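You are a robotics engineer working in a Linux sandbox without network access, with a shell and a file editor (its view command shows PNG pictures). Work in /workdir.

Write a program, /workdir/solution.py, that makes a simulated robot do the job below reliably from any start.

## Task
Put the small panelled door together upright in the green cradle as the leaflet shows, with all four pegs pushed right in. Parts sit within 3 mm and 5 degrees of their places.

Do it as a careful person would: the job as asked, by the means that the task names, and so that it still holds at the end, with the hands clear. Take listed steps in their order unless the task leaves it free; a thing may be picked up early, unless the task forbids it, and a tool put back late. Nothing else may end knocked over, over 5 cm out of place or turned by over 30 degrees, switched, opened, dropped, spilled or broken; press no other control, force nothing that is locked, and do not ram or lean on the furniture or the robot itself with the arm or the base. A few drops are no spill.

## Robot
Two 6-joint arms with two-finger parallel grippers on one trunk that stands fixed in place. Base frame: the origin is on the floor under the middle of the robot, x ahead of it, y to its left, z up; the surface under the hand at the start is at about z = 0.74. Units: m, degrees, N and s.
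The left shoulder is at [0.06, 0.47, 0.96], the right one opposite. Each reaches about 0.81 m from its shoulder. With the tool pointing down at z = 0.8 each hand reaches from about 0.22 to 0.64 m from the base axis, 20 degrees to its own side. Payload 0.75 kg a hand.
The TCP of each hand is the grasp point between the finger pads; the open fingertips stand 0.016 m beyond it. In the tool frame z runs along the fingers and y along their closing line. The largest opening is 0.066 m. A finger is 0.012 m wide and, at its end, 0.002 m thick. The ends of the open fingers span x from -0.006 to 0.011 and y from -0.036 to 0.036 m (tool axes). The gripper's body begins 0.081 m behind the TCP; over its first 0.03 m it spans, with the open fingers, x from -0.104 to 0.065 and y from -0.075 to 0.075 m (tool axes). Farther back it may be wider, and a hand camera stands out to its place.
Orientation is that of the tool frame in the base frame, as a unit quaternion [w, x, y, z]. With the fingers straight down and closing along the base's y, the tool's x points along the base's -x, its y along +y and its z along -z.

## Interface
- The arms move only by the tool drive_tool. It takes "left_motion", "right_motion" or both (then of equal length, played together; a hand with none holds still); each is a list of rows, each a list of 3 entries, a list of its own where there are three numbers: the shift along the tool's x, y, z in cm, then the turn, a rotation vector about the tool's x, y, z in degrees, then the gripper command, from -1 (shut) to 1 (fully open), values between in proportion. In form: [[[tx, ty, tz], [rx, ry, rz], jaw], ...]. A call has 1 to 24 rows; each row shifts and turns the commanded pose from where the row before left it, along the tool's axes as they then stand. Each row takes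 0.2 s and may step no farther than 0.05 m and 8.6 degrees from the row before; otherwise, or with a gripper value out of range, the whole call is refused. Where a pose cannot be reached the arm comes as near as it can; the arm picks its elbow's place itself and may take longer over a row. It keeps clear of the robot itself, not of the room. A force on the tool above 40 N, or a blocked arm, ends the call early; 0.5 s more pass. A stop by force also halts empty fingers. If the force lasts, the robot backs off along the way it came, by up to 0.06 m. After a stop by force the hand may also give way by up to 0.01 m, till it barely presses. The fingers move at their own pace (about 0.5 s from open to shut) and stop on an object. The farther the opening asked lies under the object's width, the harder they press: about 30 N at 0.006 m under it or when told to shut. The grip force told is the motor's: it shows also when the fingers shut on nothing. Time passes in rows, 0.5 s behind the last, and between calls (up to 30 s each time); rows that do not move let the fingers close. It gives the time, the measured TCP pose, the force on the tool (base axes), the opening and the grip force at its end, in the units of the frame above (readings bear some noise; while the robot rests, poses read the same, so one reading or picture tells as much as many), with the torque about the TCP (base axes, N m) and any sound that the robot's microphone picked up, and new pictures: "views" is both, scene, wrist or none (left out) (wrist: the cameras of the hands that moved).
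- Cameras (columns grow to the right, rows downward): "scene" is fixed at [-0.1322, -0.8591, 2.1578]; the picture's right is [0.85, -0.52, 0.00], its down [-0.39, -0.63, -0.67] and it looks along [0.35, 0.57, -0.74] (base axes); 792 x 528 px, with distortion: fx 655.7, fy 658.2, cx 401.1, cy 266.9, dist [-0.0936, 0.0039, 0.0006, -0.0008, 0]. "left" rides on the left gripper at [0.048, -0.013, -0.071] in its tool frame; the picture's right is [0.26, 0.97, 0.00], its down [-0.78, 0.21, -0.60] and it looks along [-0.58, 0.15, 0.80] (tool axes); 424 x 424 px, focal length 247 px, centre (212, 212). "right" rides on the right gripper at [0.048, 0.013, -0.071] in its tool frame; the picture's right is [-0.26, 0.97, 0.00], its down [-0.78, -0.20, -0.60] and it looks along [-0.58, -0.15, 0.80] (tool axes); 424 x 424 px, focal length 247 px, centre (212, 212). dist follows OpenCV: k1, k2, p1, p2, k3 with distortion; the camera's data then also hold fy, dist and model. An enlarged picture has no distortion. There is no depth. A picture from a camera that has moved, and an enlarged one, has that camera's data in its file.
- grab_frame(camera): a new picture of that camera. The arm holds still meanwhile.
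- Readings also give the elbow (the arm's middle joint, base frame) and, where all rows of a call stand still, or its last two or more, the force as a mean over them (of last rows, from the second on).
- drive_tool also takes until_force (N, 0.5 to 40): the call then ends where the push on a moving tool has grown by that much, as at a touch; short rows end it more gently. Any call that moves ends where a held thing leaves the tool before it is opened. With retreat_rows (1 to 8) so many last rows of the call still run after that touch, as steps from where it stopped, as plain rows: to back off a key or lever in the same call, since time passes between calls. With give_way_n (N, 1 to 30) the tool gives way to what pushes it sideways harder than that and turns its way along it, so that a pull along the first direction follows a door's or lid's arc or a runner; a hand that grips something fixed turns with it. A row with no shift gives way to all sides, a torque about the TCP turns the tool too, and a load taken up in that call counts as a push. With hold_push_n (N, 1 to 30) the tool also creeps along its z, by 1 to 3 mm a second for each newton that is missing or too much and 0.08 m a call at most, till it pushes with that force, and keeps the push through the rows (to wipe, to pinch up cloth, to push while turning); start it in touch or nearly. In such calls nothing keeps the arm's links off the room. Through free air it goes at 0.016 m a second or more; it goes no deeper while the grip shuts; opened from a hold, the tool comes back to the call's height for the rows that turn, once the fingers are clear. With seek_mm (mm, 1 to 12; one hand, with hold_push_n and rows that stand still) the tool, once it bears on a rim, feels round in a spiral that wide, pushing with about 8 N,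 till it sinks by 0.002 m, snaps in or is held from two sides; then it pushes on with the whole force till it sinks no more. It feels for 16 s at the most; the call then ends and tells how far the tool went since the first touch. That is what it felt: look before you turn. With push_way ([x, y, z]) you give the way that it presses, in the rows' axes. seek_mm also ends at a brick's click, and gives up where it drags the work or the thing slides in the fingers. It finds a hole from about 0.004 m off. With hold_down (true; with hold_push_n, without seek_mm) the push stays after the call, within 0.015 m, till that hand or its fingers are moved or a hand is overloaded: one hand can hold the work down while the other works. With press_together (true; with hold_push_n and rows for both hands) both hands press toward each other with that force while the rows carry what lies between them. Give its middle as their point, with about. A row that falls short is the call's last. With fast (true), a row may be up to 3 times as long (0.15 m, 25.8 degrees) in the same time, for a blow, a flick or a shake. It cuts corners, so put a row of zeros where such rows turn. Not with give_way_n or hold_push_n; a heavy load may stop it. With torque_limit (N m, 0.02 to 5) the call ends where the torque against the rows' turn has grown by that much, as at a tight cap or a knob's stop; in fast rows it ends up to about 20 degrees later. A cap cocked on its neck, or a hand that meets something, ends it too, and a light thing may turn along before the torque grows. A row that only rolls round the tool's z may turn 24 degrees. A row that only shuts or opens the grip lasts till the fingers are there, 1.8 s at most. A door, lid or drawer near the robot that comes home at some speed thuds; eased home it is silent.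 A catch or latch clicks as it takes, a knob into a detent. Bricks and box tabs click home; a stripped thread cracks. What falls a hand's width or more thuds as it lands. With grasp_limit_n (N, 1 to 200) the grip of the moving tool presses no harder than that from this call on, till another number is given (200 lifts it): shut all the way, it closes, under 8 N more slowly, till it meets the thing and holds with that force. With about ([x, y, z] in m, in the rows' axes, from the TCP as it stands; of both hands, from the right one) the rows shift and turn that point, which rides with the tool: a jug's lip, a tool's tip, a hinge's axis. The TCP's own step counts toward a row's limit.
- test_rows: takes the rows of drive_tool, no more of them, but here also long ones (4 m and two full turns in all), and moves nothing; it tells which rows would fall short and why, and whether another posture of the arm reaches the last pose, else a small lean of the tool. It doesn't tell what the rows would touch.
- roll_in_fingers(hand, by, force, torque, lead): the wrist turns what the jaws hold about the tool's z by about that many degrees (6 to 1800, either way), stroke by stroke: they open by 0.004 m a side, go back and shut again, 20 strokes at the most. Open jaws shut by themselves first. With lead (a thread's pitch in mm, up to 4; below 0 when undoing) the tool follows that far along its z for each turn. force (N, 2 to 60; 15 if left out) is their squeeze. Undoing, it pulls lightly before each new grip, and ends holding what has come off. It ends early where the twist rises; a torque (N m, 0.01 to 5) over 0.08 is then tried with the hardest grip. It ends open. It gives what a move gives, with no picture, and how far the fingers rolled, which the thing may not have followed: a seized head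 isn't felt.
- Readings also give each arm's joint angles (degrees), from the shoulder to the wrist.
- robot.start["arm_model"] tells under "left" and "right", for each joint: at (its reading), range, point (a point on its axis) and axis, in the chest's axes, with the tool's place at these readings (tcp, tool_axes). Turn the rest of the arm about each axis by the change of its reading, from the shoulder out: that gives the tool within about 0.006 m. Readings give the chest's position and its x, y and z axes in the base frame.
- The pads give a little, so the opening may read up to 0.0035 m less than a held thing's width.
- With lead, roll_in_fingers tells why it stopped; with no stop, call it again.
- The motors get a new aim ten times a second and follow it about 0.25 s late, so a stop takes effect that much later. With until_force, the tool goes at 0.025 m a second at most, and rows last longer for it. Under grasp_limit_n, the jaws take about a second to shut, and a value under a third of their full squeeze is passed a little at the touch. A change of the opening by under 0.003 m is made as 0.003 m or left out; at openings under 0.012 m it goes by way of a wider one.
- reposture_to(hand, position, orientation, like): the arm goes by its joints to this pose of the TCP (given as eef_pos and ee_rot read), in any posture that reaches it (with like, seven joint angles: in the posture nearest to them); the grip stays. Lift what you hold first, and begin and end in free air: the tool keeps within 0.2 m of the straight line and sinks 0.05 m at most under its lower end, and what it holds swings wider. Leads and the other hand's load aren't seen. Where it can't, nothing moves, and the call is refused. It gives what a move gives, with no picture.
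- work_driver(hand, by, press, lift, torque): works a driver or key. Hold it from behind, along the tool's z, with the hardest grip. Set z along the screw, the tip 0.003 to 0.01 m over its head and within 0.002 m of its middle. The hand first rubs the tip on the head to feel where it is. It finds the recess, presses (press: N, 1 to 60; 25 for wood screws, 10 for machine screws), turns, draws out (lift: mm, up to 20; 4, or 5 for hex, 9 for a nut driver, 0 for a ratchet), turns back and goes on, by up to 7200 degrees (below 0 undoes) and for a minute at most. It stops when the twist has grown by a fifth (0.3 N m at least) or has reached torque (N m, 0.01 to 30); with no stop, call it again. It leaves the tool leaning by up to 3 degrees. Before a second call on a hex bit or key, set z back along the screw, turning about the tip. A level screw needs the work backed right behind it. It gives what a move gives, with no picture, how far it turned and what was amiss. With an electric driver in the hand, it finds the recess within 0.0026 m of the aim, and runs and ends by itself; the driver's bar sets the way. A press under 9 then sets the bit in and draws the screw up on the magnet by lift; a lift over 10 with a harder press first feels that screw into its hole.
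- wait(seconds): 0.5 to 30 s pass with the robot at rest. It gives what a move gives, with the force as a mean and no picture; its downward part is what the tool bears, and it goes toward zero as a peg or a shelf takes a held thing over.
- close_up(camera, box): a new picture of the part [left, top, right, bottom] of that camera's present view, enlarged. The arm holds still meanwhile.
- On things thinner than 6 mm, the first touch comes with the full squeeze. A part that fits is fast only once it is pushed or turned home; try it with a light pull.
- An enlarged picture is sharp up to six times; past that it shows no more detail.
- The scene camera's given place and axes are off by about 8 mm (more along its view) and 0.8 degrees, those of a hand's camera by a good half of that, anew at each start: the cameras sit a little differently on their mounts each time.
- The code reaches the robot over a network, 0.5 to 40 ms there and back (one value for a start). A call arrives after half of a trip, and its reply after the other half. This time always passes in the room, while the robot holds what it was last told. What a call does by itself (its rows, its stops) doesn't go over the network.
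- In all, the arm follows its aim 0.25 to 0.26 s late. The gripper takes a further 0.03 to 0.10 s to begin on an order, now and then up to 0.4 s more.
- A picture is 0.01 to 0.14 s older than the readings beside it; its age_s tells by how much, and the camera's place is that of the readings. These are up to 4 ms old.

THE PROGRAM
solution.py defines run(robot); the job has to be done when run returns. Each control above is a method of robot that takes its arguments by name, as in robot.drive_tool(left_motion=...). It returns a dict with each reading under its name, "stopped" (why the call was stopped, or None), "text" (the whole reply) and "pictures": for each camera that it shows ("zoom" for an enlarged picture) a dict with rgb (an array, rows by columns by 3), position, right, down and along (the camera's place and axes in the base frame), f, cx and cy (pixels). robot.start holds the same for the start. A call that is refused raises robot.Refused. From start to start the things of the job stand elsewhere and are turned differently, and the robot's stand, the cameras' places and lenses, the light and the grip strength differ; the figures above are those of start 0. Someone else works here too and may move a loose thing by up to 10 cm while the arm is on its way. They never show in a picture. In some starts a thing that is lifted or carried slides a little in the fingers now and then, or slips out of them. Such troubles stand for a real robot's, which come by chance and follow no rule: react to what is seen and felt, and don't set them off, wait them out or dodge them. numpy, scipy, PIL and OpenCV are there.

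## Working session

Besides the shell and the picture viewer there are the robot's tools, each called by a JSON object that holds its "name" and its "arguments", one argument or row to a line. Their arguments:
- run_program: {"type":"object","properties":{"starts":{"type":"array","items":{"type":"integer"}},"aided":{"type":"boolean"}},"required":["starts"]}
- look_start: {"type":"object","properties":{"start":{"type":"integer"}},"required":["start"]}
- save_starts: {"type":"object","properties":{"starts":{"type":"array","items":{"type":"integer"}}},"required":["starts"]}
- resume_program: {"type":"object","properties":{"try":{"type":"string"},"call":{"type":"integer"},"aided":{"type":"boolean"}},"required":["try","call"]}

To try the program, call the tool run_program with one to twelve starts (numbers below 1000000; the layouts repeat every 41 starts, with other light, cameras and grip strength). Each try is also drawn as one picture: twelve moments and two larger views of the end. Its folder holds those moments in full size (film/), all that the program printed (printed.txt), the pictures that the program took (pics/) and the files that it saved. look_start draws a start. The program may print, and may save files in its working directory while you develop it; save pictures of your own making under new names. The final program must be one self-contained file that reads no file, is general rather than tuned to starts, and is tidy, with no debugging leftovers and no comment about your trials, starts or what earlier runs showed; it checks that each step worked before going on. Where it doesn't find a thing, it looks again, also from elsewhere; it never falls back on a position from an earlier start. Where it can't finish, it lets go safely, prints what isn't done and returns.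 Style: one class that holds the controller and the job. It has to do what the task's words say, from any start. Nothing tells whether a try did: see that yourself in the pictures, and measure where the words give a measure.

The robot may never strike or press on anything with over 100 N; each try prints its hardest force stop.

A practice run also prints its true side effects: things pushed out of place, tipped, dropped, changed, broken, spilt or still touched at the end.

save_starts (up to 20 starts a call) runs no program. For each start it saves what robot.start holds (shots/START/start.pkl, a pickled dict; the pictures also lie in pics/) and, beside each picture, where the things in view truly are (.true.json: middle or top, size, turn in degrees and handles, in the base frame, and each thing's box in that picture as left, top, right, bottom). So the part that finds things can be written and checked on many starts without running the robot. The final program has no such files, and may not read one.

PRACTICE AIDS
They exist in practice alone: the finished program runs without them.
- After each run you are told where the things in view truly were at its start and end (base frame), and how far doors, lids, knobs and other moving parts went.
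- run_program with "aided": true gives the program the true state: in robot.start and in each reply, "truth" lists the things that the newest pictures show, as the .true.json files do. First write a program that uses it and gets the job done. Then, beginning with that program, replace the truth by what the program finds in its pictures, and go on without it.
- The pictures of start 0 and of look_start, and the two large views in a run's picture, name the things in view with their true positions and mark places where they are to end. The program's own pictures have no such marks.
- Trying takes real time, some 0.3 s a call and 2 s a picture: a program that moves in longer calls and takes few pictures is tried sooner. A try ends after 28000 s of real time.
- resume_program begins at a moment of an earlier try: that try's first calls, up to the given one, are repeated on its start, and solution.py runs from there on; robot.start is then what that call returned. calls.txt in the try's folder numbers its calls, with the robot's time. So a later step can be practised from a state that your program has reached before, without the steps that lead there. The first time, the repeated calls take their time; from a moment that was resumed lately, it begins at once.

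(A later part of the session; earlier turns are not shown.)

```bash
cd /workdir/dev; cat src/a_geo.py src/b_kit.py
```

```text
"""Puts the panelled door together in its cradle.

Lengths are in mm, joint angles in degrees and twists in mm and radians. Unless a name says
otherwise, a pose is a 4 x 4 matrix in the frame of the kit's board: the origin lies on the board
under the middle of the cradle, x points away from the robot, y to its left and z up.
"""
import contextlib
import itertools
from types import SimpleNamespace as Bag

import cv2
import numpy as np
from scipy.spatial.transform import Rotation

X, Y, Z = 0, 1, 2
ORIGIN = np.zeros(3)


class Setback(Exception):
    """A step went wrong; the message says how."""


def ensure(condition, trouble):
    if not condition:
        raise Setback(trouble)


# ---------------------------------------------------------------- poses

def pose_of(rotation, position):
    rotation, position = np.asarray(rotation, float), np.asarray(position, float)
    pose = np.zeros(np.broadcast_shapes(rotation.shape[:-2], position.shape[:-1]) + (4, 4))
    pose[..., :3, :3], pose[..., :3, 3], pose[..., 3, 3] = rotation, position, 1
    return pose


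def shift(x=0.0, y=0.0, z=0.0):
    return pose_of(np.eye(3), np.stack(np.broadcast_arrays(x, y, z), -1))


def turn(axis, degrees):
    angle = np.radians(degrees)
    pose = np.tile(np.eye(4), np.shape(angle) + (1, 1))
    i, j = (axis + 1) % 3, (axis + 2) % 3
    pose[..., i, i] = pose[..., j, j] = np.cos(angle)
    pose[..., j, i], pose[..., i, j] = np.sin(angle), -np.sin(angle)
    return pose


def inv(pose):
    back = np.swapaxes(pose[..., :3, :3], -1, -2)
    return pose_of(back, -(back @ pose[..., :3, 3:])[..., 0])


def apply(pose, points):
    """Moves points (..., 3); a stack of poses gives a stack of results."""
    points = np.asarray(points, float)
    moved = points.reshape(-1, 3) @ np.swapaxes(pose[..., :3, :3], -1, -2) + pose[..., None, :3, 3]
    return moved.reshape(pose.shape[:-2] + points.shape)


def motion(twist):
    twist = np.asarray(twist, float)
    rotation = Rotation.from_rotvec(twist[..., 3:].reshape(-1, 3)).as_matrix()
    return pose_of(rotation.reshape(twist.shape[:-1] + (3, 3)), twist[..., :3])


def twist_of(pose):
    vector = Rotation.from_matrix(pose[..., :3, :3].reshape(-1, 3, 3)).as_rotvec()
    return np.concatenate([pose[..., :3, 3], vector.reshape(pose.shape[:-2] + (3,))], -1)


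def six(mm, degrees):
    """A twist from lengths and angles, each given as one number or as three."""
    return np.concatenate([np.broadcast_to(mm, 3), np.radians(np.broadcast_to(degrees, 3))])


def adjoint(pose):
    """Carries a twist from the frame of the pose to the frame in which the pose is given."""
    rotation = pose[:3, :3]
    return np.block([[rotation, np.cross(pose[:3, 3], rotation.T).T], [np.zeros((3, 3)), rotation]])


def norm(vectors):
    return np.linalg.norm(vectors, axis=-1)


def unit(vectors):
    return vectors / (norm(vectors)[..., None] + 1e-12)


def grid(*axes):
    return np.array(list(itertools.product(*axes)), float).T


# ---------------------------------------------------------------- convex blocks of eight corners

def box(x0, x1, y0, y1, z0, z1):
    return grid((x0, x1), (y0, y1), (z0, z1)).T


def face_normals(blocks):
    a, b, c, d = np.array([[0, 1, 3, 2], [4, 5, 7, 6], [0, 1, 5, 4], [2, 3, 7, 6], [0, 2, 6, 4], [1, 3, 7, 5]]).T
    normals = unit(np.cross(blocks[:, c] - blocks[:, a], blocks[:, d] - blocks[:, b]))
    outward = (blocks[:, a] + blocks[:, c]) / 2 - blocks.mean(1, keepdims=True)
    return normals * np.sign((normals * outward).sum(-1, keepdims=True))


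def separation(first, second, axes):
    """The distance between paired blocks along the best of their given axes; below 0 they overlap."""
    a, b = (np.ascontiguousarray((blocks @ axes.transpose(0, 2, 1)).transpose(1, 0, 2)) for blocks in (first, second))
    return np.maximum(a.min(0) - b.max(0), b.min(0) - a.max(0)).max(1)


def clearance(moving, fixed, enough):
    """For each set of moving blocks (n, m, 8, 3), the gap to the fixed ones, between 0 and enough."""
    corners = np.ascontiguousarray(moving.transpose(2, 3, 0, 1))
    low, high = corners.min(0)[..., None], corners.max(0)[..., None]
    rough = np.maximum(low - fixed.max(1).T[:, None, None], fixed.min(1).T[:, None, None] - high).max(0)
    gaps = np.full(len(moving), float(enough))
    n, m, k = np.nonzero(rough < enough)
    order = np.argsort(rough[n, m, k])
    for some in np.array_split(order, len(order) // 1500 + 1):
        some = some[np.maximum(rough[n[some], m[some], k[some]], 0) < gaps[n[some]]]
        first, second = moving[n[some], m[some]], fixed[k[some]]
        gap = separation(first, second, np.concatenate([face_normals(first), face_normals(second)], 1))
        close = gap < gaps[n[some]]
        first, second = first[close], second[close]
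        edges = [blocks[:, [1, 3, 5, 7, 2, 4]] - blocks[:, [0, 2, 4, 6, 0, 0]] for blocks in (first, second)]
        crossed = unit(np.cross(edges[0][:, :, None], edges[1][:, None, [0, 4, 5]]).reshape(-1, 18, 3) + 1e-6)
        gap[close] = np.maximum(gap[close], separation(first, second, crossed))
        np.minimum.at(gaps, n[some], np.maximum(gap, 0))
    return gaps


def hidden(eye, points, blocks, grown=-0.03):
    """Tells for each point whether a block stands between it and the eye."""
    result = np.zeros(len(points), bool)
    rays = (points - eye).astype(np.float32)
    centres = blocks.mean(1) - eye
    radii = norm(blocks - blocks.mean(1, keepdims=True)).max(1) + abs(grown)
    along = unit(rays) @ centres.T
    ray, block = np.nonzero((norm(centres) ** 2 - along ** 2 < radii ** 2) & (along > -radii))
    normals = face_normals(blocks)
    room = ((blocks - eye) @ normals.transpose(0, 2, 1)).max(1) + grown
    slope = np.einsum('nfi,ni->nf', normals[block], rays[ray]) + 1e-9
    reach = room[block] / slope
    enter = np.where(slope < 0, reach, 0).max(1, initial=0)
    leave = np.where(slope > 0, reach, 1).min(1, initial=1)
    result[ray[enter < leave]] = True
    return result


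# ---------------------------------------------------------------- the arms

UPPER_ARM, FOREARM, HAND, CRANK = 305.9, 300.0, 199.7, 11.31
JOINT_LOW = np.array([-120, -70, CRANK + 13, -168, 12, -170])
JOINT_HIGH = np.array([120, 67, 150, 168, 116, 170])
JOINT_LEVER = np.array([11.0, 11.0, 8.0, 4.0, 4.0, 2.5])
FULL_OPENING = 66.0
FINGERTIP = np.array([2.5, 0.0, 16.0])


def links(q):
    """The frames after each of the six joints, from the shoulder; the last one is the tool's."""
    q = np.moveaxis(np.asarray(q, float), -1, 0)
    steps = [turn(Z, q[0]), turn(Y, q[1] + CRANK), shift(z=UPPER_ARM) @ turn(Y, q[2] - CRANK),
             shift(z=FOREARM) @ turn(Z, q[3]), turn(Y, q[4]), turn(Z, q[5]) @ shift(z=HAND)]
    return np.stack(list(itertools.accumulate(steps, np.matmul)), -3)


def forward(q):
    return links(q)[..., 5, :, :]


def inverse(tool):
    """The joint angles for tool poses given from the shoulder; out of reach the elbow is straight."""
    wrist = tool[..., :3, 3] - HAND * tool[..., :3, 2]
    bend = np.arccos(np.clip((norm(wrist) ** 2 - UPPER_ARM ** 2 - FOREARM ** 2) / (2 * UPPER_ARM * FOREARM), -1, 1))
    lean = (np.arctan2(norm(wrist[..., :2]), wrist[..., 2])
            - np.arctan2(FOREARM * np.sin(bend), UPPER_ARM + FOREARM * np.cos(bend)))
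    waist = np.arctan2(wrist[..., 1], wrist[..., 0])
    rest = inv(turn(Z, np.degrees(waist)) @ turn(Y, np.degrees(lean + bend))) @ tool
    q = [waist, lean, bend, np.arctan2(rest[..., 1, 2], rest[..., 0, 2]),
         np.arccos(np.clip(rest[..., 2, 2], -1, 1)), np.arctan2(rest[..., 2, 1], -rest[..., 2, 0])]
    return np.degrees(np.stack(q, -1)) + [0, -CRANK, CRANK, 0, 0, 0]


def jacobian(q, point=ORIGIN):
    """The twist of a point of the hand (by default the TCP) per degree of each joint."""
    frames = links(q)
    axes = np.stack([frames[..., joint, :3, axis] for joint, axis in enumerate((Z, Y, Y, Z, Y, Z))], -2)
    place = apply(frames[..., 5, :, :], point)
    speeds = np.cross(axes, place[..., None, :] - frames[..., :3, 3])
    return np.radians(np.swapaxes(np.concatenate([speeds, axes], -1), -1, -2))


def gravity(q, load=0.0):
    """The torques in N m that the links' weights and a load in kg put on the joints."""
    hand = -9.81e-3 * np.degrees(0.65 * jacobian(q, [-10, 0, -100]) + load * jacobian(q))[..., Z, :]
    upper, fore = np.sin(np.radians(q[..., 1] + CRANK)), np.sin(np.radians(q[..., 1] + q[..., 2]))
    hand[..., 1] += 3.8 * upper + 1.32 * fore
    hand[..., 2] += 1.32 * fore
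    return hand


def hand_blocks(side, opening):
    """The hand in its tool frame: the two fingers first, then the body and the camera."""
    finger = np.array([[-26, 3, -50], [-2.5, 0, 16.3], [-15, 30, -50], [-2.5, 2, 16.3],
                       [31, 3, -50], [7.5, 0, 16.3], [21, 30, -50], [7.5, 2, 16.3]]) + [0, opening / 2, 0]
    root, lens = box(-26, 31, opening / 2 - 8, opening / 2 + 30, -72, -50), -13 * side
    return np.array([finger, finger * [1, -1, 1], root, root * [1, -1, 1],
                     box(-22, 22, -76, 76, -101, -70), box(-34, 34, -76, 76, -102, -88),
                     box(-31, 31, -31, 31, -228, -100), box(-106, -54, -24, 24, -145, -104),
                     box(-56, -28, -22, 22, -139, -118), box(36, 68, lens - 25, lens + 25, -112, -64)])


def camera_mount(side):
    axes = np.array([[0.256 * side, 0.9666, 0], [-0.776, 0.205 * side, -0.5965], [-0.5765, 0.1535 * side, 0.8026]])
    return pose_of(Rotation.from_matrix(axes.T).as_matrix(), [48, -13 * side, -71])


# ---------------------------------------------------------------- the kit

def ring(centre, axis, radius):
    angles = np.linspace(0, 2 * np.pi, 17)
    points = np.tile(np.array(centre, float), (17, 1))
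    points[:, (axis + 1) % 3] += radius * np.cos(angles)
    points[:, (axis + 2) % 3] += radius * np.sin(angles)
    return np.stack([points[:-1], points[1:]], 1)


def shape_of(edges, blocks, hull, rods=(), doubt=0.1):
    """Edges to be seen, solid blocks that hide them, a simpler hull to keep clear of, and the edges' doubt."""
    low, high = hull.min((0, 1)), hull.max((0, 1))
    return Bag(edges=np.array(edges), blocks=np.array(blocks), hull=hull, rods=rods, doubt=doubt,
               middle=(low + high) / 2, size=high - low, axis=np.eye(3)[np.argmax(high - low)])


def joinery(boxes, cuts=(), holes=(), hull=None, doubt=0.06):
    """A shape made of boxes less cuts, with the mouths of its peg holes as (centre, radius)."""
    boxes, cuts = (np.array(item, float).reshape(-1, 3, 2) for item in (boxes, cuts))
    ticks = [np.unique(np.concatenate([boxes, cuts])[:, axis]) for axis in range(3)]
    middles = np.stack(np.meshgrid(*[(t[1:] + t[:-1]) / 2 for t in ticks], indexing='ij'), -1)[..., None, :]
    in_box, in_cut = (((middles > b[:, :, 0]) & (middles < b[:, :, 1])).all(-1).any(-1) for b in (boxes, cuts))
    solid = in_box & ~in_cut
    edges = [edge for centre, radius in holes for edge in ring(centre, X, radius)]
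    for axis in range(3):
        i, j = (axis + 1) % 3, (axis + 2) % 3
        cells = np.pad(solid.transpose(i, j, axis), 1).astype(int)
        around = cells[1:, 1:] + cells[1:, :-1] + cells[:-1, 1:] + cells[:-1, :-1]
        for count in (1, 3):
            change = np.diff((around == count).astype(int), axis=2)
            for (a, b, start), (_, _, end) in zip(np.argwhere(change == 1), np.argwhere(change == -1)):
                edge = np.zeros((2, 3))
                edge[:, i], edge[:, j], edge[:, axis] = ticks[i][a], ticks[j][b], ticks[axis][[start, end]]
                edges.append(edge)
    blocks, uncovered = [], solid.copy()
    for low in np.argwhere(solid):
        if uncovered[tuple(low)]:
            high = low + 1
            for axis in (Z, Y, X):
                while (high[axis] < solid.shape[axis]
                       and solid[tuple(map(slice, low, high + np.eye(3, dtype=int)[axis]))].all()):
                    high[axis] += 1
            uncovered[tuple(map(slice, low, high))] = False
            blocks.append(box(*[ticks[axis][end[axis]] for axis in range(3) for end in (low, high)]))
    hull = np.array([box(*item.ravel()) for item in (boxes if hull is None else np.array(hull))])
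    return shape_of(edges, blocks, hull, doubt=doubt)


def turned(rods, rings):
    """A shape turned about z: rods are (from, to, radius) and rings are (height, radius)."""
    cores = np.array([box(-0.9 * r, 0.9 * r, -0.37 * r, 0.37 * r, low, high) for low, high, r in rods])
    return shape_of(np.concatenate([ring((0, 0, z), Z, r) for z, r in rings]),
                    apply(turn(Z, np.arange(0, 180, 45)), cores).reshape(-1, 8, 3),
                    np.array([box(-r, r, -r, r, low, high) for low, high, r in rods]), rods)


def rail(height, groove):
    return joinery([(-10, 10, -88.6, 88.6, 0, height), (-3.45, 3.45, -125, 125, 0, height)],
                   [(-3.85, 3.85, -98, 98, *groove)],
                   [((x, y, height / 2), 4.85) for x in (-3.45, 3.45) for y in (-HOLE_Y, HOLE_Y)])


def grips(kind, axis, width, xs, ys, zs):
    """Tool poses in a part's frame with the fingertips at given spots, closing along an axis.

    A grip costs more the less of the pads it uses and the less room it leaves the part to slide down.
    """
    x, y, z, angle, flip = grid(xs, ys, zs, np.arange(0, 360, 7.5), (0, 180))
    across = (turn(Z, 90), np.eye(4), turn(X, 90))[axis]
    tools = shift(x, y, z) @ turn(axis, angle) @ across @ turn(Z, flip) @ shift(*-FINGERTIP)
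    hull = SHAPES[kind].hull
    if SHAPES[kind].rods:
        core = apply(inv(tools), grid([0], [0], np.arange(*SHAPES[kind].rods[-1][:2], 0.4)).T) - FINGERTIP
        covered = ((abs(core[..., X]) < 4.5) & (core[..., Z] < -1)).sum(-1)
    else:
        pad = apply(tools, grid(np.arange(-2, 8, 1.5), [width / 2 - 0.3], np.arange(15.5, 5, -1.5)).T)[:, :, None]
        covered = ((pad > hull.min(1)) & (pad < hull.max(1))).all(-1).any(-1).sum(-1)
    usable = (covered >= 8) & (clearance(apply(tools, hand_blocks(0, width)[2:]), hull, 8) >= 8)
    shallow = np.maximum(0, 1 - (hull[..., Z].max() - z[usable]) / 19.5)
    return Bag(tools=tools[usable], width=width, costs=12 / covered[usable] + 8 * shallow)


def lying(shape):
    """The pose in which a shape lies along x with its middle at the origin, on its broad side."""
    along = turn(Y, 97 if shape.rods else 90) if shape.axis[Z] else turn(Z, 90) @ turn(Y, 90)
    return along @ shift(*-shape.middle)


HOLE_Y = 107.0
SHAPES = {
    'board': joinery([(-210, 109.5, -389.5, 389.5, -18, 0), (17, 63, 177, 381, 0, 34.6),
                      (-46, 66, -350, -190, 0, 24.5), (-105.4, -75, 169.4, 351, 0, 15.8),
                      (-49.7, -35.5, -102, 102, 0, 8), (-25, 25, 145.5, 160, 0, 8), (-25, 25, -160, -145.5, 0, 8)],
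                     doubt=0.3),
    'cradle': joinery([(-35, 35, -145, 145, 0, 45), (10.45, 35, -145, 145, 0, 75)],
                      [(-10.45, 10.45, -125.5, 125.5, 36, 80)]),
    'bottom rail': rail(44, (35, 45)),
    'top rail': rail(36, (-1, 9)),
    'stile': joinery([(-10, 10, -17.9, 17.9, 0, 209.9)],
                     [(-3.85, 3.85, -20, 20, 173.5, 211), (-3.85, 3.85, -20, 20, -1, 44.5),
                      (-3.85, 3.85, -20, -8.9, -1, 211)], [((x, 0, z), 4.4) for x in (-10, 10) for z in (22, 192)]),
    'muntin': joinery([(-10, -3.85, -15, 15, 8.4, 137.4), (3.85, 10, -15, 15, 8.4, 137.4),
                       (-3.5, 3.5, -6, 6, 0, 145.8), (-3.85, 3.85, -6, 6, 8.4, 137.4)],
                      hull=[(-10, 10, -15, 15, 8.4, 137.4), (-3.5, 3.5, -6, 6, 0, 145.8)]),
    'panel': joinery([(-3.2, 3.2, -22.35, 22.35, 0, 145.9)], doubt=0.15),
    'peg': turned([(2, 19, 4), (19, 30, 7)], [(0, 2.4), (19, 7), (30, 7), (31, 6)]),
}
WEIGHTS = {'bottom rail': 0.11, 'top rail': 0.09, 'stile': 0.075, 'muntin': 0.045, 'panel': 0.03, 'peg': 0.002}

# The board's racks, and where parts are first looked for on it.
KIT_PLACES = [('cradle', 0, 0), ('bottom rail', -100, 0), ('top rail', -165, 0), ('stile', 40, 350), ('stile', 40, 275),
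              ('muntin', 40, 205), *[('panel', x, y) for x in (-30, 50) for y in (-225, -315)],
              *[('peg', -90, y) for y in (335, 285, 235, 185)]]
SEARCH_SPOTS = np.array([(-90, y, 30) for y in (0, 150, -150, 310, -310)]
                        + [(110, y, 50) for y in (0, 200, -200)] + [(0, y, 30) for y in (460, -460)], float)

# What stands around the board: the table, a wall, the leaflet, and other things at the table's far end.
ROOM = np.array([box(-270, 600, -1500, 700, -200, -19), box(-900, 600, 625, 900, -200, 900),
                 box(185, 400, -260, 300, -19, 290), box(-270, 600, -1500, -560, -19, 50)])

# How far a part in the door may move when the door is touched, and when it is pushed itself.
PLAY = {'bottom rail': six((0.25, 0.3, 0.03), (0.02, 0.1, 0.08)), 'top rail': six((0.7, 0.7, 0.3), (0.1, 0.3, 0.3)),
        'stile': six((0.25, 0.3, 0.05), (0.25, 0.25, 0.4)), 'muntin': six((0.2, 0.4, 0.05), (0.15, 0.2, 0.5)),
        'panel': six((0.3, 0.5, 0.05), (0.15, 0.2, 0.5)), 'peg': six(0.5, (1, 1, 0))}
UPSET = {'bottom rail': six((1, 1, 4), (1.5, 2, 0.5)), 'top rail': six((2, 2, 4), (1.5, 1, 1)),
         'stile': six((0.5, 1, 2), (2, 1.2, 1)), 'muntin': six((0.5, 4, 1.5), (1.5, 2, 1)),
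         'panel': six((1, 5, 2), (2, 2, 3)), 'peg': six((0.7, 0.7, 5), (3, 3, 0))}

# How near to its place a part's middle must be to be home, and to be in its joint at all.
HOME = {'bottom rail': six((2, 2, 1.8), (1, 3, 1)), 'top rail': six((2.5, 2.5, 1.8), (1, 3, 2)),
        'stile': six((2.8, 2.2, 2), (1.5, 2, 3)), 'muntin': six((2.5, 2.3, 2), (2, 3, 4)),
        'panel': six((2.5, 2.8, 2), (2, 3, 4)), 'peg': six((3.5, 3.5, 1.8), (12, 12, 180))}
ENGAGED = {'bottom rail': six((5, 6, 12), (4, 12, 3)), 'top rail': six((5, 6, 14), (5, 8, 3)),
           'stile': six((6, 8, 30), (5, 5, 5)), 'muntin': six((5, 25, 6), (6, 5, 8)),
           'panel': six((6, 9, 14), (5, 5, 15)), 'peg': six((5, 5, 15), (20, 20, 180))}

ALONG_RAIL = (-45, -30, -15, 0, 15, 30, 45)
GRIPS = {
    'bottom rail': [grips('bottom rail', X, 20, [0], ALONG_RAIL, (12, 24, 28, 32, 36, 39)),
                    grips('bottom rail', Z, 44, (-5, 5), (-30, 0, 30), [22])],
    'top rail': [grips('top rail', X, 20, [0], ALONG_RAIL, (9, 16, 27)),
                 grips('top rail', Z, 36, (-5, 5), (-30, 0, 30), [18])],
    'stile': [grips('stile', X, 20, [0], (-8, 0, 8), range(55, 175, 20)),
              grips('stile', Y, 35.8, (-8, -3, 3, 8), [0], range(55, 175, 20))],
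    'muntin': [grips('muntin', X, 20, [0], [0], range(45, 135, 20)),
               grips('muntin', Y, 30, (-8, -3, 3, 8), [0], range(45, 135, 20))],
    'panel': [grips('panel', X, 6.5, [0], (-10, 0, 10), (45, 65, 85, 105, 125, 138)),
              grips('panel', Y, 44.7, (-5, -3, -1, 0, 1, 3, 5), [0], (45, 73, 100, 126, 143, 145))],
    'peg': [grips('peg', Y, 14, (-2.5, 0, 2.5), [0], (22.5, 24.5))],
}
```

```bash
cd /workdir/dev; cat src/c_vis.py src/d_ctl.py
```

```text
# ---------------------------------------------------------------- pictures

WRIST_FOCUS, WRIST_SIZE = 246.9, 424


def view_of(picture):
    """A picture without distortion, its logarithm, and the camera's reported pose in the base frame."""
    rgb, f = picture['rgb'], picture['f']
    centre = np.array([picture['cx'], picture['cy']]) - 0.5
    if picture.get('dist') is not None:
        given, wanted = (np.array([[f, 0, centre[0]], [0, fy, centre[1]], [0, 0, 1]]) for fy in (picture['fy'], f))
        rgb = cv2.undistort(rgb, given, np.array(picture['dist'], float), None, wanted)
    axes = Rotation.from_matrix(np.array([picture['right'], picture['down'], picture['along']]).T).as_matrix()
    return Bag(rgb=rgb, image=cv2.GaussianBlur(np.log(rgb.astype(np.float32) + 20), (0, 0), 0.7), f=f, centre=centre,
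               size=np.array(rgb.shape[1::-1]), reported=pose_of(axes, np.array(picture['position']) * 1000),
               maps={}, mask=1, toll=0)


def project(view, points):
    """The pixels of points given in the camera's frame."""
    return view.centre + view.f * points[..., :2] / np.maximum(points[..., 2:], 1e-3)


def image_normals(points, directions):
    along = unit(directions[..., :2] * points[..., 2:] - points[..., :2] * directions[..., 2:])
    return np.stack([-along[..., 1], along[..., 0]], -1)


def outline(view, shape, pose, step):
    """Points every step pixels along a shape's edges, for its pose in the camera's frame.

    Gives them with their directions in the shape's own frame, and the number of each one's edge.
    """
    edges, eye = [shape.edges], inv(pose)[:3, 3]
    for low, high, radius in shape.rods:
        side = radius * unit(np.array([-eye[1], eye[0], 0]))
        edges.append([[sign * side + [0, 0, z] for z in (low, high)] for sign in (1, -1)])
    edges = np.concatenate(edges)
    seen = apply(pose, edges)
    first, last = np.zeros(len(edges)), np.ones(len(edges))
    for border in ([view.f, 0, view.centre[0] - 3], [-view.f, 0, view.size[0] - 4 - view.centre[0]],
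                   [0, view.f, view.centre[1] - 3], [0, -view.f, view.size[1] - 4 - view.centre[1]]):
        a, b = (seen @ border).T
        cross = a / np.where(a == b, 1e-9, a - b)
        first = np.where(a < 0, np.maximum(first, np.where(b < 0, 2, cross)), first)
        last = np.where((b < 0) & (a >= 0), np.minimum(last, cross), last)
    start, end = (seen[:, 0] + t[:, None] * (seen[:, 1] - seen[:, 0]) for t in (first, last))
    length = norm(project(view, start) - project(view, end)) * (last > first)
    counts = (length / step + np.arange(len(edges)) * 0.618 % 0.9).astype(int)
    number = np.repeat(np.arange(len(edges)), counts)
    share = (np.arange(len(number)) - (np.cumsum(counts) - counts)[number] + 0.5) / counts[number]
    share = share * start[number, 2] / (share * start[number, 2] + (1 - share) * end[number, 2])
    directions = edges[number, 1] - edges[number, 0]
    share = first[number] + share * (last - first)[number]
    return edges[number, 0] + share[:, None] * directions, unit(directions), number


def find_edges(view, pixels, normals, radii):
    """How far along its normal the likeliest edge lies from each pixel, and whether there is one."""
    reach = int(np.ceil(radii.max()))
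    steps = np.arange(-reach - 2, reach + 3)
    line = pixels[:, None] + steps[:, None] * normals[:, None]
    colour = 0
    for aside in range(-2, 3):
        spots = (line + aside * normals[:, None, ::-1] * [1, -1]).astype(np.float32)
        colour = colour + cv2.remap(view.image, spots[..., 0], spots[..., 1], cv2.INTER_LINEAR,
                                    borderMode=cv2.BORDER_REPLICATE)
    slope = norm(colour[:, 2:] - colour[:, :-2]) / 10
    before, here, after, steps = slope[:, :-2], slope[:, 1:-1], slope[:, 2:], steps[2:-2]
    peaks = (here >= before) & (here > after) & (here > 0.02) & (abs(steps) <= radii[:, None] + 0.5)
    merit = peaks * np.sqrt(np.minimum(here, 0.3)) * np.exp(-0.5 * (steps / (0.6 * radii[:, None])) ** 2)
    best = (np.arange(len(merit)), merit.argmax(1))
    between = 0.5 * (before[best] - after[best]) / np.minimum(before[best] - 2 * here[best] + after[best], -1e-9)
    return steps[best[1]] + between, merit[best] > 0


def edge_maps(view, blur):
    """For eight directions, how much more of an edge there is near each pixel than is usual around it.

    Edges count only within the view's mask, and there they must exceed its toll.
    """
    if blur not in view.maps:
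        dx, dy = (cv2.Sobel(view.image, cv2.CV_32F, *order) / 8 for order in ((1, 0), (0, 1)))
        slopes = [norm(dx * np.cos(a) + dy * np.sin(a)).astype(np.float32) for a in np.arange(8) * np.pi / 8]
        maps = []
        for k, slope in enumerate(slopes):
            edge = np.clip(slope - slopes[k - 4] - 0.005, 0, 0.06) / 0.06 * view.mask
            edge = cv2.GaussianBlur(cv2.dilate(edge, np.ones((2 * int(blur / 2) + 1,) * 2)), (0, 0), blur * 0.7)
            maps.append(np.pad(edge - (0.5 * cv2.blur(edge, (31, 31)) + view.toll) * view.mask, 1))
        view.maps[blur] = np.array(maps)
    return view.maps[blur]


def match(view, points, directions, poses, blur):
    """How well edge points fit the picture for each of many poses in the camera's frame."""
    maps, scores = edge_maps(view, blur), []
    points, directions = points.astype(np.float32), directions.astype(np.float32)
    for some in np.array_split(poses.astype(np.float32), 1 + len(poses) * len(points) // 300000):
        axes = some[:, :3, :3].transpose(0, 2, 1)
        seen, ahead = points @ axes + some[:, None, :3, 3], directions @ axes
        along = ahead[..., :2] * seen[..., 2:] - seen[..., :2] * ahead[..., 2:]
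        way = np.rint(np.arctan2(along[..., 0], -along[..., 1]) * 8 / np.pi).astype(int) % 8
        pixels = np.clip(project(view, seen) + 1.5, 0, view.size + 1).astype(int)
        scores.append(maps[way, pixels[..., 1], pixels[..., 0]].mean(1))
    return np.concatenate(scores)


def hunt(view, points, directions, place, spread, random, count=3000):
    """The twist, of about the covariance spread, at which place(twists) makes the edge points fit best."""
    keep = random.permutation(len(points))[:250]
    points, directions, root = points[keep], directions[keep], np.linalg.cholesky(spread)
    draws = random.normal(size=(count, 6)) * random.uniform(0.3, 1.5, (count, 1))
    moved = project(view, apply(place(draws[:100] @ root.T), points)) - project(view, apply(place(np.zeros(6)), points))
    pixels = np.median(norm(moved)) + 0.5
    for blur in [b for b in (8, 4) if b < pixels / 2.5] + [2, 1]:
        scores = match(view, points, directions, place(draws @ root.T), blur) - 0.001 * norm(draws) ** 2
        best = draws[np.argsort(-scores)[:40]]
        scatter = random.normal(size=(40, count // 60, 6)) * min(0.5, 0.8 * blur / pixels)
        draws = np.concatenate([best, (best[:, None] + scatter).reshape(-1, 6)])
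    return best[0] @ root.T


# ---------------------------------------------------------------- the robot

TABLE_HEIGHT = 740.0
POINTING_DOWN = turn(Y, 180)
ROBOT_STAND = box(-400, 160, -700, 700, 0, 850)
MODEL_DOUBT = np.concatenate([six(25, 1.2), np.full(6, 3.0), six(3, 0.25)])
BACK_OFF, TAKING_SPARE, LEAVING_SPARE = 36.0, 5.0, 3.0
HANDOVER_COST, DETOUR_COST = 2.0, 40.0
SURE_MARGIN, DRAW = 40.0, 0.15
ROW_UNITS = six(10, 1)
JOINT_SETS = np.array(list(itertools.product((0, 1), repeat=6))[1:])

# What each joint's aim must lie beyond its place, in degrees: a constant, a share of the gravity
# torque, and the same two for the friction against its way of moving. These are learnt as it moves.
SLACK = np.array([[0, 0, 0.25, 0], [0.1, -0.2, 0.35, 0.06], [-0.2, -0.09, 0.3, 0.06],
                  [0, -0.8, 0.17, 0], [0, -0.65, 0.12, 0], [0, -0.5, 0.18, 0]])
SLACK_DOUBT = np.array([[0.1, 0.01, 0.08, 0.01], [0.2, 0.05, 0.12, 0.02], [0.2, 0.06, 0.1, 0.03],
                        [0.1, 0.3, 0.06, 0.05], [0.1, 0.2, 0.05, 0.05], [0.1, 0.3, 0.08, 0.05]])
TREMOR, TREMOR_LENGTH = six(0.55, 0.09), 4.5


class DoorBuilder:
    """Sees the kit, drives the two arms and does the job."""

    def __init__(self, robot):
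        self.robot = robot
        self.random = np.random.default_rng(0)
        self.base, self.touched, self.mates, self.spots = np.eye(4), False, (), ()
        self.parts = [Bag(kind=kind, shape=SHAPES[kind], pose=shift(x, y), rack=shift(x, y), arm=None, lost=False,
                          fitted=kind == 'cradle', rest=None if kind == 'cradle' else shift(x, y), support=None)
                      for kind, x, y in [('board', 0, 0)] + KIT_PLACES]
        doubts = [six(1e-3, 1e-4) if part.kind == 'board' else
                  six((1.5, 1.5, 0.05), (0.03, 0.03, 0.6)) if 'rail' in part.kind else
                  six((0.4, 0.4, 0.05), (0.02, 0.02, 0.15)) if part.kind == 'cradle' else
                  six((0.4, 0.4, 0.1), 0.5) for part in self.parts]
        self.spread = np.diag(np.concatenate(doubts) ** 2)
        for number, part in enumerate(self.parts):
            part.number, part.slots = number, slice(6 * number, 6 * number + 6)
        self.arms = []
        for name, side in (('left', 1), ('right', -1)):
            shoulder = np.add(robot.start['chest position'], robot.start['arm_model'][name]['point'][1]) * 1000
            self.arms.append(Bag(
                name=name, side=side, signs=np.array([-side, 1, 1, -side, 1, -side]), shoulder=shift(*shoulder),
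                mount=camera_mount(side), model=np.zeros(18), spread=np.diag(MODEL_DOUBT ** 2), sightings=[],
                slack=SLACK.copy(), drift=np.zeros(6), slack_spread=np.eye(4) * SLACK_DOUBT[:, None] ** 2,
                jaw=FULL_OPENING, part=None, grip=None, width=0, in_step=False, views=[]))
        self.read(robot.start)
        for arm in self.arms:
            arm.aim, arm.command = arm.q, forward(arm.q)

    # ------------------------------------------------------------ where the arms are

    def read(self, reply):
        """Takes in the readings; the finer tool pose sharpens the rounded joint angles."""
        for arm in self.arms:
            q = np.array(reply[arm.name + '_joint angles'])[[0, 1, 3, 4, 5, 6]] * arm.signs
            rotation = Rotation.from_quat(np.roll(reply[arm.name + '_ee_rot'], -1)).as_matrix()
            told = inv(arm.shoulder) @ pose_of(rotation, np.array(reply[arm.name + '_eef_pos']) * 1000)
            weights = 1 / six(0.04, 0.035)
            system = np.vstack([jacobian(q) * weights[:, None], np.eye(6) / 0.03])
            misfit = np.concatenate([self.error(forward(q), told) * weights, np.zeros(6)])
            arm.q = q + np.linalg.lstsq(system, misfit, rcond=None)[0]
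            arm.opening = reply[arm.name + '_grip_width'] * 1000
            if arm.part:
                arm.part.pose = self.tool(arm) @ arm.grip
        return reply

    @staticmethod
    def error(pose, goal, point=ORIGIN):
        """The shift of a point and the turn, in the common axes, that lead from a pose to a goal."""
        return np.concatenate([apply(goal, point) - apply(pose, point), twist_of(goal @ inv(pose))[3:]])

    def other(self, arm):
        return self.arms[arm is self.arms[0]]

    def root(self, arm, model=None):
        return self.base @ arm.shoulder @ motion((arm.model if model is None else model)[:6])

    def tool(self, arm, q=None, model=None):
        """The true tool pose, by the arm's learnt base pose and joint offsets."""
        model = arm.model if model is None else model
        return self.root(arm, model) @ forward((arm.q if q is None else q) + model[6:12])

    def lens(self, arm, model=None):
        return arm.mount @ motion((arm.model if model is None else model)[12:])

    def joints(self, arm, tool):
        return inverse(inv(self.root(arm)) @ tool) - arm.model[6:12]

    def headroom(self, arm, tool):
        """The least distance of any joint from its limit at a tool pose; below 0 it is out of reach."""
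        q = self.joints(arm, tool)
        room = np.minimum(q - JOINT_LOW, JOINT_HIGH - q)
        room[..., 2] = np.minimum(room[..., 2], room[..., 2] + arm.model[8])
        return room.min(-1)

    def calibrate(self, arm):
        """Fits the arm's base pose, joint offsets and camera mount to all its sightings of the board."""
        q, seen, weights = (np.array(column) for column in zip(*arm.sightings))

        def misfit(model):
            cameras = self.tool(arm, q, model) @ self.lens(arm, model)
            return (weights @ twist_of(inv(seen) @ cameras)[..., None])[..., 0]

        trust = np.ones(len(q))
        for _ in range(4):
            now = misfit(arm.model)
            slopes = np.stack([misfit(arm.model + step) - now for step in np.diag(MODEL_DOUBT * 1e-4)], -1) * 1e4
            system = (slopes * trust[:, None, None]).reshape(-1, 18)
            spread = np.linalg.inv(system.T @ system + np.eye(18))
            change = -spread @ (system.T @ (now * trust[:, None]).ravel() + arm.model / MODEL_DOUBT)
            arm.model = arm.model + change * MODEL_DOUBT
            trust = 1 / np.sqrt(1 + (misfit(arm.model) ** 2).sum(1) / 20)
        arm.spread = spread * np.outer(MODEL_DOUBT, MODEL_DOUBT)

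    # ------------------------------------------------------------ driving

    @staticmethod
    def tremor(q):
        """How much the motors' aims scatter, in degrees for each joint."""
        return norm(np.linalg.pinv(jacobian(q)) * TREMOR)

    def slack_terms(self, arm, q, way):
        torque = gravity(q, WEIGHTS[arm.part.kind] if arm.part else 0)
        way = way * np.maximum(0.15, 1 - self.tremor(q) * [0, 1.1, 1.3, 0, 0, 0])
        return np.stack(np.broadcast_arrays(1, torque, way, way * abs(torque)), -1)

    def aim_for(self, arm, q, way):
        """The aim under which joints that move in the given ways (-1, 0 or 1) come to rest at q."""
        return q + (self.slack_terms(arm, q, way) * arm.slack).sum(-1) + arm.drift

    def learn_slack(self, arm, aim, way):
        """Updates the slack of the joints that were pulled along by an aim."""
        terms, noise = self.slack_terms(arm, arm.q, way), 0.08 ** 2 + self.tremor(arm.q) ** 2
        surprise = np.clip(aim - self.aim_for(arm, arm.q, way), -0.6, 0.6)
        for joint in np.flatnonzero(way):
            spread = arm.slack_spread[joint] + np.diag([0.01, 0, 0.005, 0]) ** 2
            gain = spread @ terms[joint] / (terms[joint] @ spread @ terms[joint] + noise[joint])
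            arm.slack[joint] += gain * surprise[joint]
            arm.slack_spread[joint] = spread - np.outer(gain, terms[joint] @ spread)
            arm.drift[joint] += 0.6 * surprise[joint]

    def mind_the_grips(self):
        """Ends the step if a hand has lost its part."""
        for arm in self.arms:
            if arm.part and arm.opening < arm.width - 4.5:
                part, arm.part = arm.part, None
                part.arm, part.lost = None, True
                raise Setback(f'the {part.kind} slipped out of the fingers')

    def send(self, arm, aims):
        """Plays joint aims as rows; tells whether they all ran."""
        chain = [arm.aim]
        for aim in aims:
            step = twist_of(inv(forward(chain[-1])) @ forward(aim))
            count = int(max(norm(step[:3]) / 44, np.degrees(norm(step[3:])) / 7.8)) + 1
            chain.extend(np.linspace(chain[-1], aim, count + 1)[1:])
        rows, arm.aim = [], chain[-1]
        for pose in forward(np.array(chain[1:])):
            step = np.round(twist_of(inv(arm.command) @ pose) / ROW_UNITS, 2)
            arm.command = arm.command @ motion(step * ROW_UNITS)
            rows.append([step[:3].tolist(), step[3:].tolist(), round(2 * arm.jaw / FULL_OPENING - 1, 2)])
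        while rows:
            reply = self.read(self.robot.drive_tool(**{arm.name + '_motion': rows[:24]}))
            if reply['stopped'] or 'short' in reply['text']:
                arm.aim, arm.command, arm.in_step = arm.q, forward(arm.q), False
                break
            rows = rows[24:]
        self.mind_the_grips()
        return not rows

    def follow(self, arm, path, pace, touching=False):
        """Leads the arm through joint angles at pace mm a row and leaves it resting without strain."""
        start, points = arm.q, [arm.q]
        for goal in path:
            step = twist_of(inv(forward(points[-1])) @ forward(goal))
            length = max(norm(step[:3]), 230 * norm(step[3:]), 0.4 * abs((goal - points[-1]) * JOINT_LEVER).max())
            points.extend(np.linspace(points[-1], goal, int(length / pace) + 2)[1:])
        if pace > 6:
            points[-1:] = [points[-2] + share * (points[-1] - points[-2]) for share in (0.65, 0.9, 1)]
        points = np.array(points)
        steps = np.diff(points, axis=0)
        ways = np.sign(steps) * (abs(steps) > 0.002)
        arm.drift *= np.exp(-(1 + norm(steps * JOINT_LEVER).sum()) / TREMOR_LENGTH)
        aims = self.aim_for(arm, points, np.vstack([ways[:1], ways]))
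        done = self.send(arm, [*aims, aims[-1], aims[-1], aims[-1] if touching else self.aim_for(arm, points[-1], 0)])
        travel = norm((arm.q - start) * JOINT_LEVER)
        self.touched |= touching
        if arm.part:
            self.loosen([arm.part], six(min(0.3, 0.04 + travel / 300), min(0.08, 0.01 + travel / 1000)), self.tool(arm))
        if done and not touching:
            self.learn_slack(arm, aims[-1], ways[-1] * ((points[-1] - start) * ways[-1] > 0))
        return done

    def line(self, arm, start, goal, point=ORIGIN):
        """Joint angles that take a point of the hand straight from one tool pose to another."""
        step = self.error(start, goal, point)
        shares = np.linspace(0, 1, int(norm(step[:3]) / 12 + norm(step[3:]) * 15) + 2)[1:, None]
        about = apply(start, point)
        return self.joints(arm, shift(*about) @ motion(shares * step) @ shift(*-about) @ start)

    def glide(self, arm, goal, pace=5.0, point=ORIGIN, touching=False):
        return self.follow(arm, self.line(arm, self.tool(arm), goal, point), pace, touching)

    def slopes(self, arm, point):
        """The twist of a point of the hand, in the common axes, per degree of each joint."""
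        return np.kron(np.eye(2), self.root(arm)[:3, :3]) @ jacobian(arm.q + arm.model[6:12], point)

    def nudge(self, arm, goal, tolerance, point, touching=False):
        """Moves the fewest and finest joints that bring a point of the hand to a goal close by."""
        error = self.error(self.tool(arm), goal, point) / tolerance
        slopes = self.slopes(arm, point) / tolerance[:, None] * JOINT_SETS[:, None]
        squares = slopes.transpose(0, 2, 1) @ slopes
        nudges = np.linalg.solve(squares + 0.1 * np.eye(6), (error @ slopes)[..., None])
        left = ((error - (slopes @ nudges)[..., 0]) ** 2).sum(1) + 0.03 ** 2 * np.trace(squares, axis1=1, axis2=2)
        return self.follow(arm, [arm.q + nudges[left.argmin(), :, 0]], 1.5, touching)

    def settle(self, arm, goal, tolerance, point=ORIGIN, rounds=4, touching=False):
        """Nudges the arm until a point of the hand is within tolerance of a goal; tells whether it is."""
        for remaining in range(rounds, -1, -1):
            if abs(self.error(self.tool(arm), goal, point) / tolerance).max() < 1:
                return True
            if not remaining or not self.nudge(arm, goal, tolerance, point, touching):
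                return False

    def set_jaw(self, arm, opening):
        opening = float(np.clip(opening, 0, FULL_OPENING))
        if opening != arm.jaw:
            arm.jaw = opening
            self.send(arm, [arm.aim] * 4)

    def get_in_step(self, arm, q):
        """Goes to joint angles by naming the pose outright, after which the robot's aim is known."""
        pose = arm.shoulder @ forward(q)
        with contextlib.suppress(self.robot.Refused):
            reply = self.read(self.robot.reposture_to(
                hand=arm.name, position=(pose[:3, 3] / 1000).tolist(), like=np.insert(q * arm.signs, 2, 0).tolist(),
                orientation=np.roll(Rotation.from_matrix(pose[:3, :3]).as_quat(), 1).tolist()))
            arm.in_step = not reply['stopped']
            arm.aim = q if arm.in_step else arm.q
            arm.command = forward(arm.aim)

    # ------------------------------------------------------------ finding a way

    def body(self, arm, q=None, opening=None, loaded=True):
        """The blocks of the hand, the arm's links and the part it holds, for any stack of joint angles."""
        frames = self.root(arm) @ links((arm.q if q is None else q) + arm.model[6:12])
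        hand = hand_blocks(arm.side, arm.opening if opening is None else opening)
        blocks = [apply(frames[..., 5, :, :], hand),
                  apply(frames[..., 2, :, :], [box(-36, 36, -42, 42, -40, FOREARM + 25)]),
                  apply(frames[..., 1, :, :], [box(-70, 40, -45, 45, 0, UPPER_ARM)])]
        if arm.part and loaded:
            blocks.append(apply(frames[..., 5, :, :] @ arm.grip, arm.part.shape.hull))
        return np.concatenate(blocks, -3)

    def things(self, without=()):
        """The blocks of the room and of all parts that no hand holds."""
        blocks = [apply(part.pose, part.shape.hull) for part in self.parts
                  if not part.arm and not part.lost and not any(part is item for item in without)]
        return np.concatenate([ROOM, apply(self.base, [ROBOT_STAND]), *blocks])

    def route(self, arm, goal, margin, count):
        """Joint angles that lead to a goal clear of everything and keep a held part over the board, or None.

        Two trees grow from the ends toward count random places until they meet.
        """
        fixed = np.concatenate([self.things(), self.body(self.other(arm))])
        ends = np.array([arm.q, goal])
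        at_ends = clearance(self.body(arm, ends), fixed, margin)

        def length(a, b):
            return norm((a - b) * JOINT_LEVER)

        def depth(q):
            return apply(self.tool(arm, q) @ arm.grip, arm.part.shape.middle)[:, X] if arm.part else np.zeros(len(q))

        def free(q):
            needed = np.minimum(margin, (at_ends + 0.08 * np.maximum(length(q[:, None], ends) - 25, 0)).min(1)) - 1.5
            return ((clearance(self.body(arm, q), fixed, margin) >= np.maximum(needed, min(0.3, *at_ends)))
                    & (depth(q) > min(-150, *depth(ends)) - 600 / margin))

        def between(a, b):
            return np.linspace(a, b, int(length(a, b) / 14) + 3)[1:-1]

        def passable(a, b):
            q = between(a, b)
            return free(q[np.linspace(0, len(q) - 1, 7).astype(int)[1:-1]]).all() and free(q).all()

        def straightened(way):
            farthest = next(k for k in range(len(way) - 1, 0, -1) if k == 1 or passable(way[0], way[k]))
            return way[:1] + (straightened(way[farthest:]) if farthest < len(way) - 1 else way[-1:])

        if passable(*ends):
            return [goal]
        share = np.clip(self.random.uniform(-0.7, 1.7, (count, 1)), 0, 1)
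        lengths = self.random.uniform(40, 240, (2, count)) * (self.random.random((2, count)) < [[0.85], [0.5]])
        offsets = self.random.uniform((-1, -0.5, -0.1), (0.2, 0.5, 1), (count, 3)).T * lengths[0]
        tools = shift(*offsets) @ self.tool(arm, arm.q + share * (goal - arm.q)) @ shift(z=-lengths[1] / 2)
        places = np.clip(self.joints(arm, tools), JOINT_LOW + [0, 0, 5, 0, 0, 0], JOINT_HIGH)
        trees, found = [[[end]] for end in ends], []
        for place in places[free(places)]:
            branches = []
            for tree in trees:
                branch = min(tree, key=lambda nodes: length(nodes[-1], place) + 25 * len(nodes))
                q = between(branch[-1], place)
                reached = np.argmin(np.append(free(q), False))
                if reached == len(q):
                    branches.append(branch + [place])
                    tree.append(branches[-1])
                elif reached > 6:
                    tree.append(branch + [q[reached - 4]])
            if len(branches) == 2:
                found.append(np.array(straightened(branches[0] + branches[1][-2::-1])))
            if len(found) == 4:
                break
        return min(found, key=lambda way: (length(way[1:], way[:-1]) + 150).sum())[1:] if found else None

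    def move(self, arm, goal, give_way=True):
        """Takes the arm through free air to joint angles; tells whether it got there."""
        margin = 20 if len(arm.sightings) > 2 else 55
        if not arm.in_step:
            self.get_in_step(arm, self.aim_for(arm, arm.q, 0))
        other = self.other(arm)
        give_way = give_way and not other.part
        in_the_way = clearance(self.body(arm, goal[None]), self.body(other), margin)[0] < margin
        path = None if in_the_way and give_way else self.route(arm, goal, margin, 150)
        if path is None and give_way:
            self.park(other, False)
        for share, count in ((1, 150), (0.6, 300), (0.4, 800)):
            path = self.route(arm, goal, margin * share, count) if path is None else path
        return path is not None and all(self.follow(arm, [q], 20 if arm.part else 30) for q in path)

    def rest_joints(self, arm):
        return inverse(shift(230, 20 * arm.side, 160) @ POINTING_DOWN)

    def park(self, arm, give_way=True):
        return abs(arm.q - self.rest_joints(arm)).max() < 3 or self.move(arm, self.rest_joints(arm), give_way)
```

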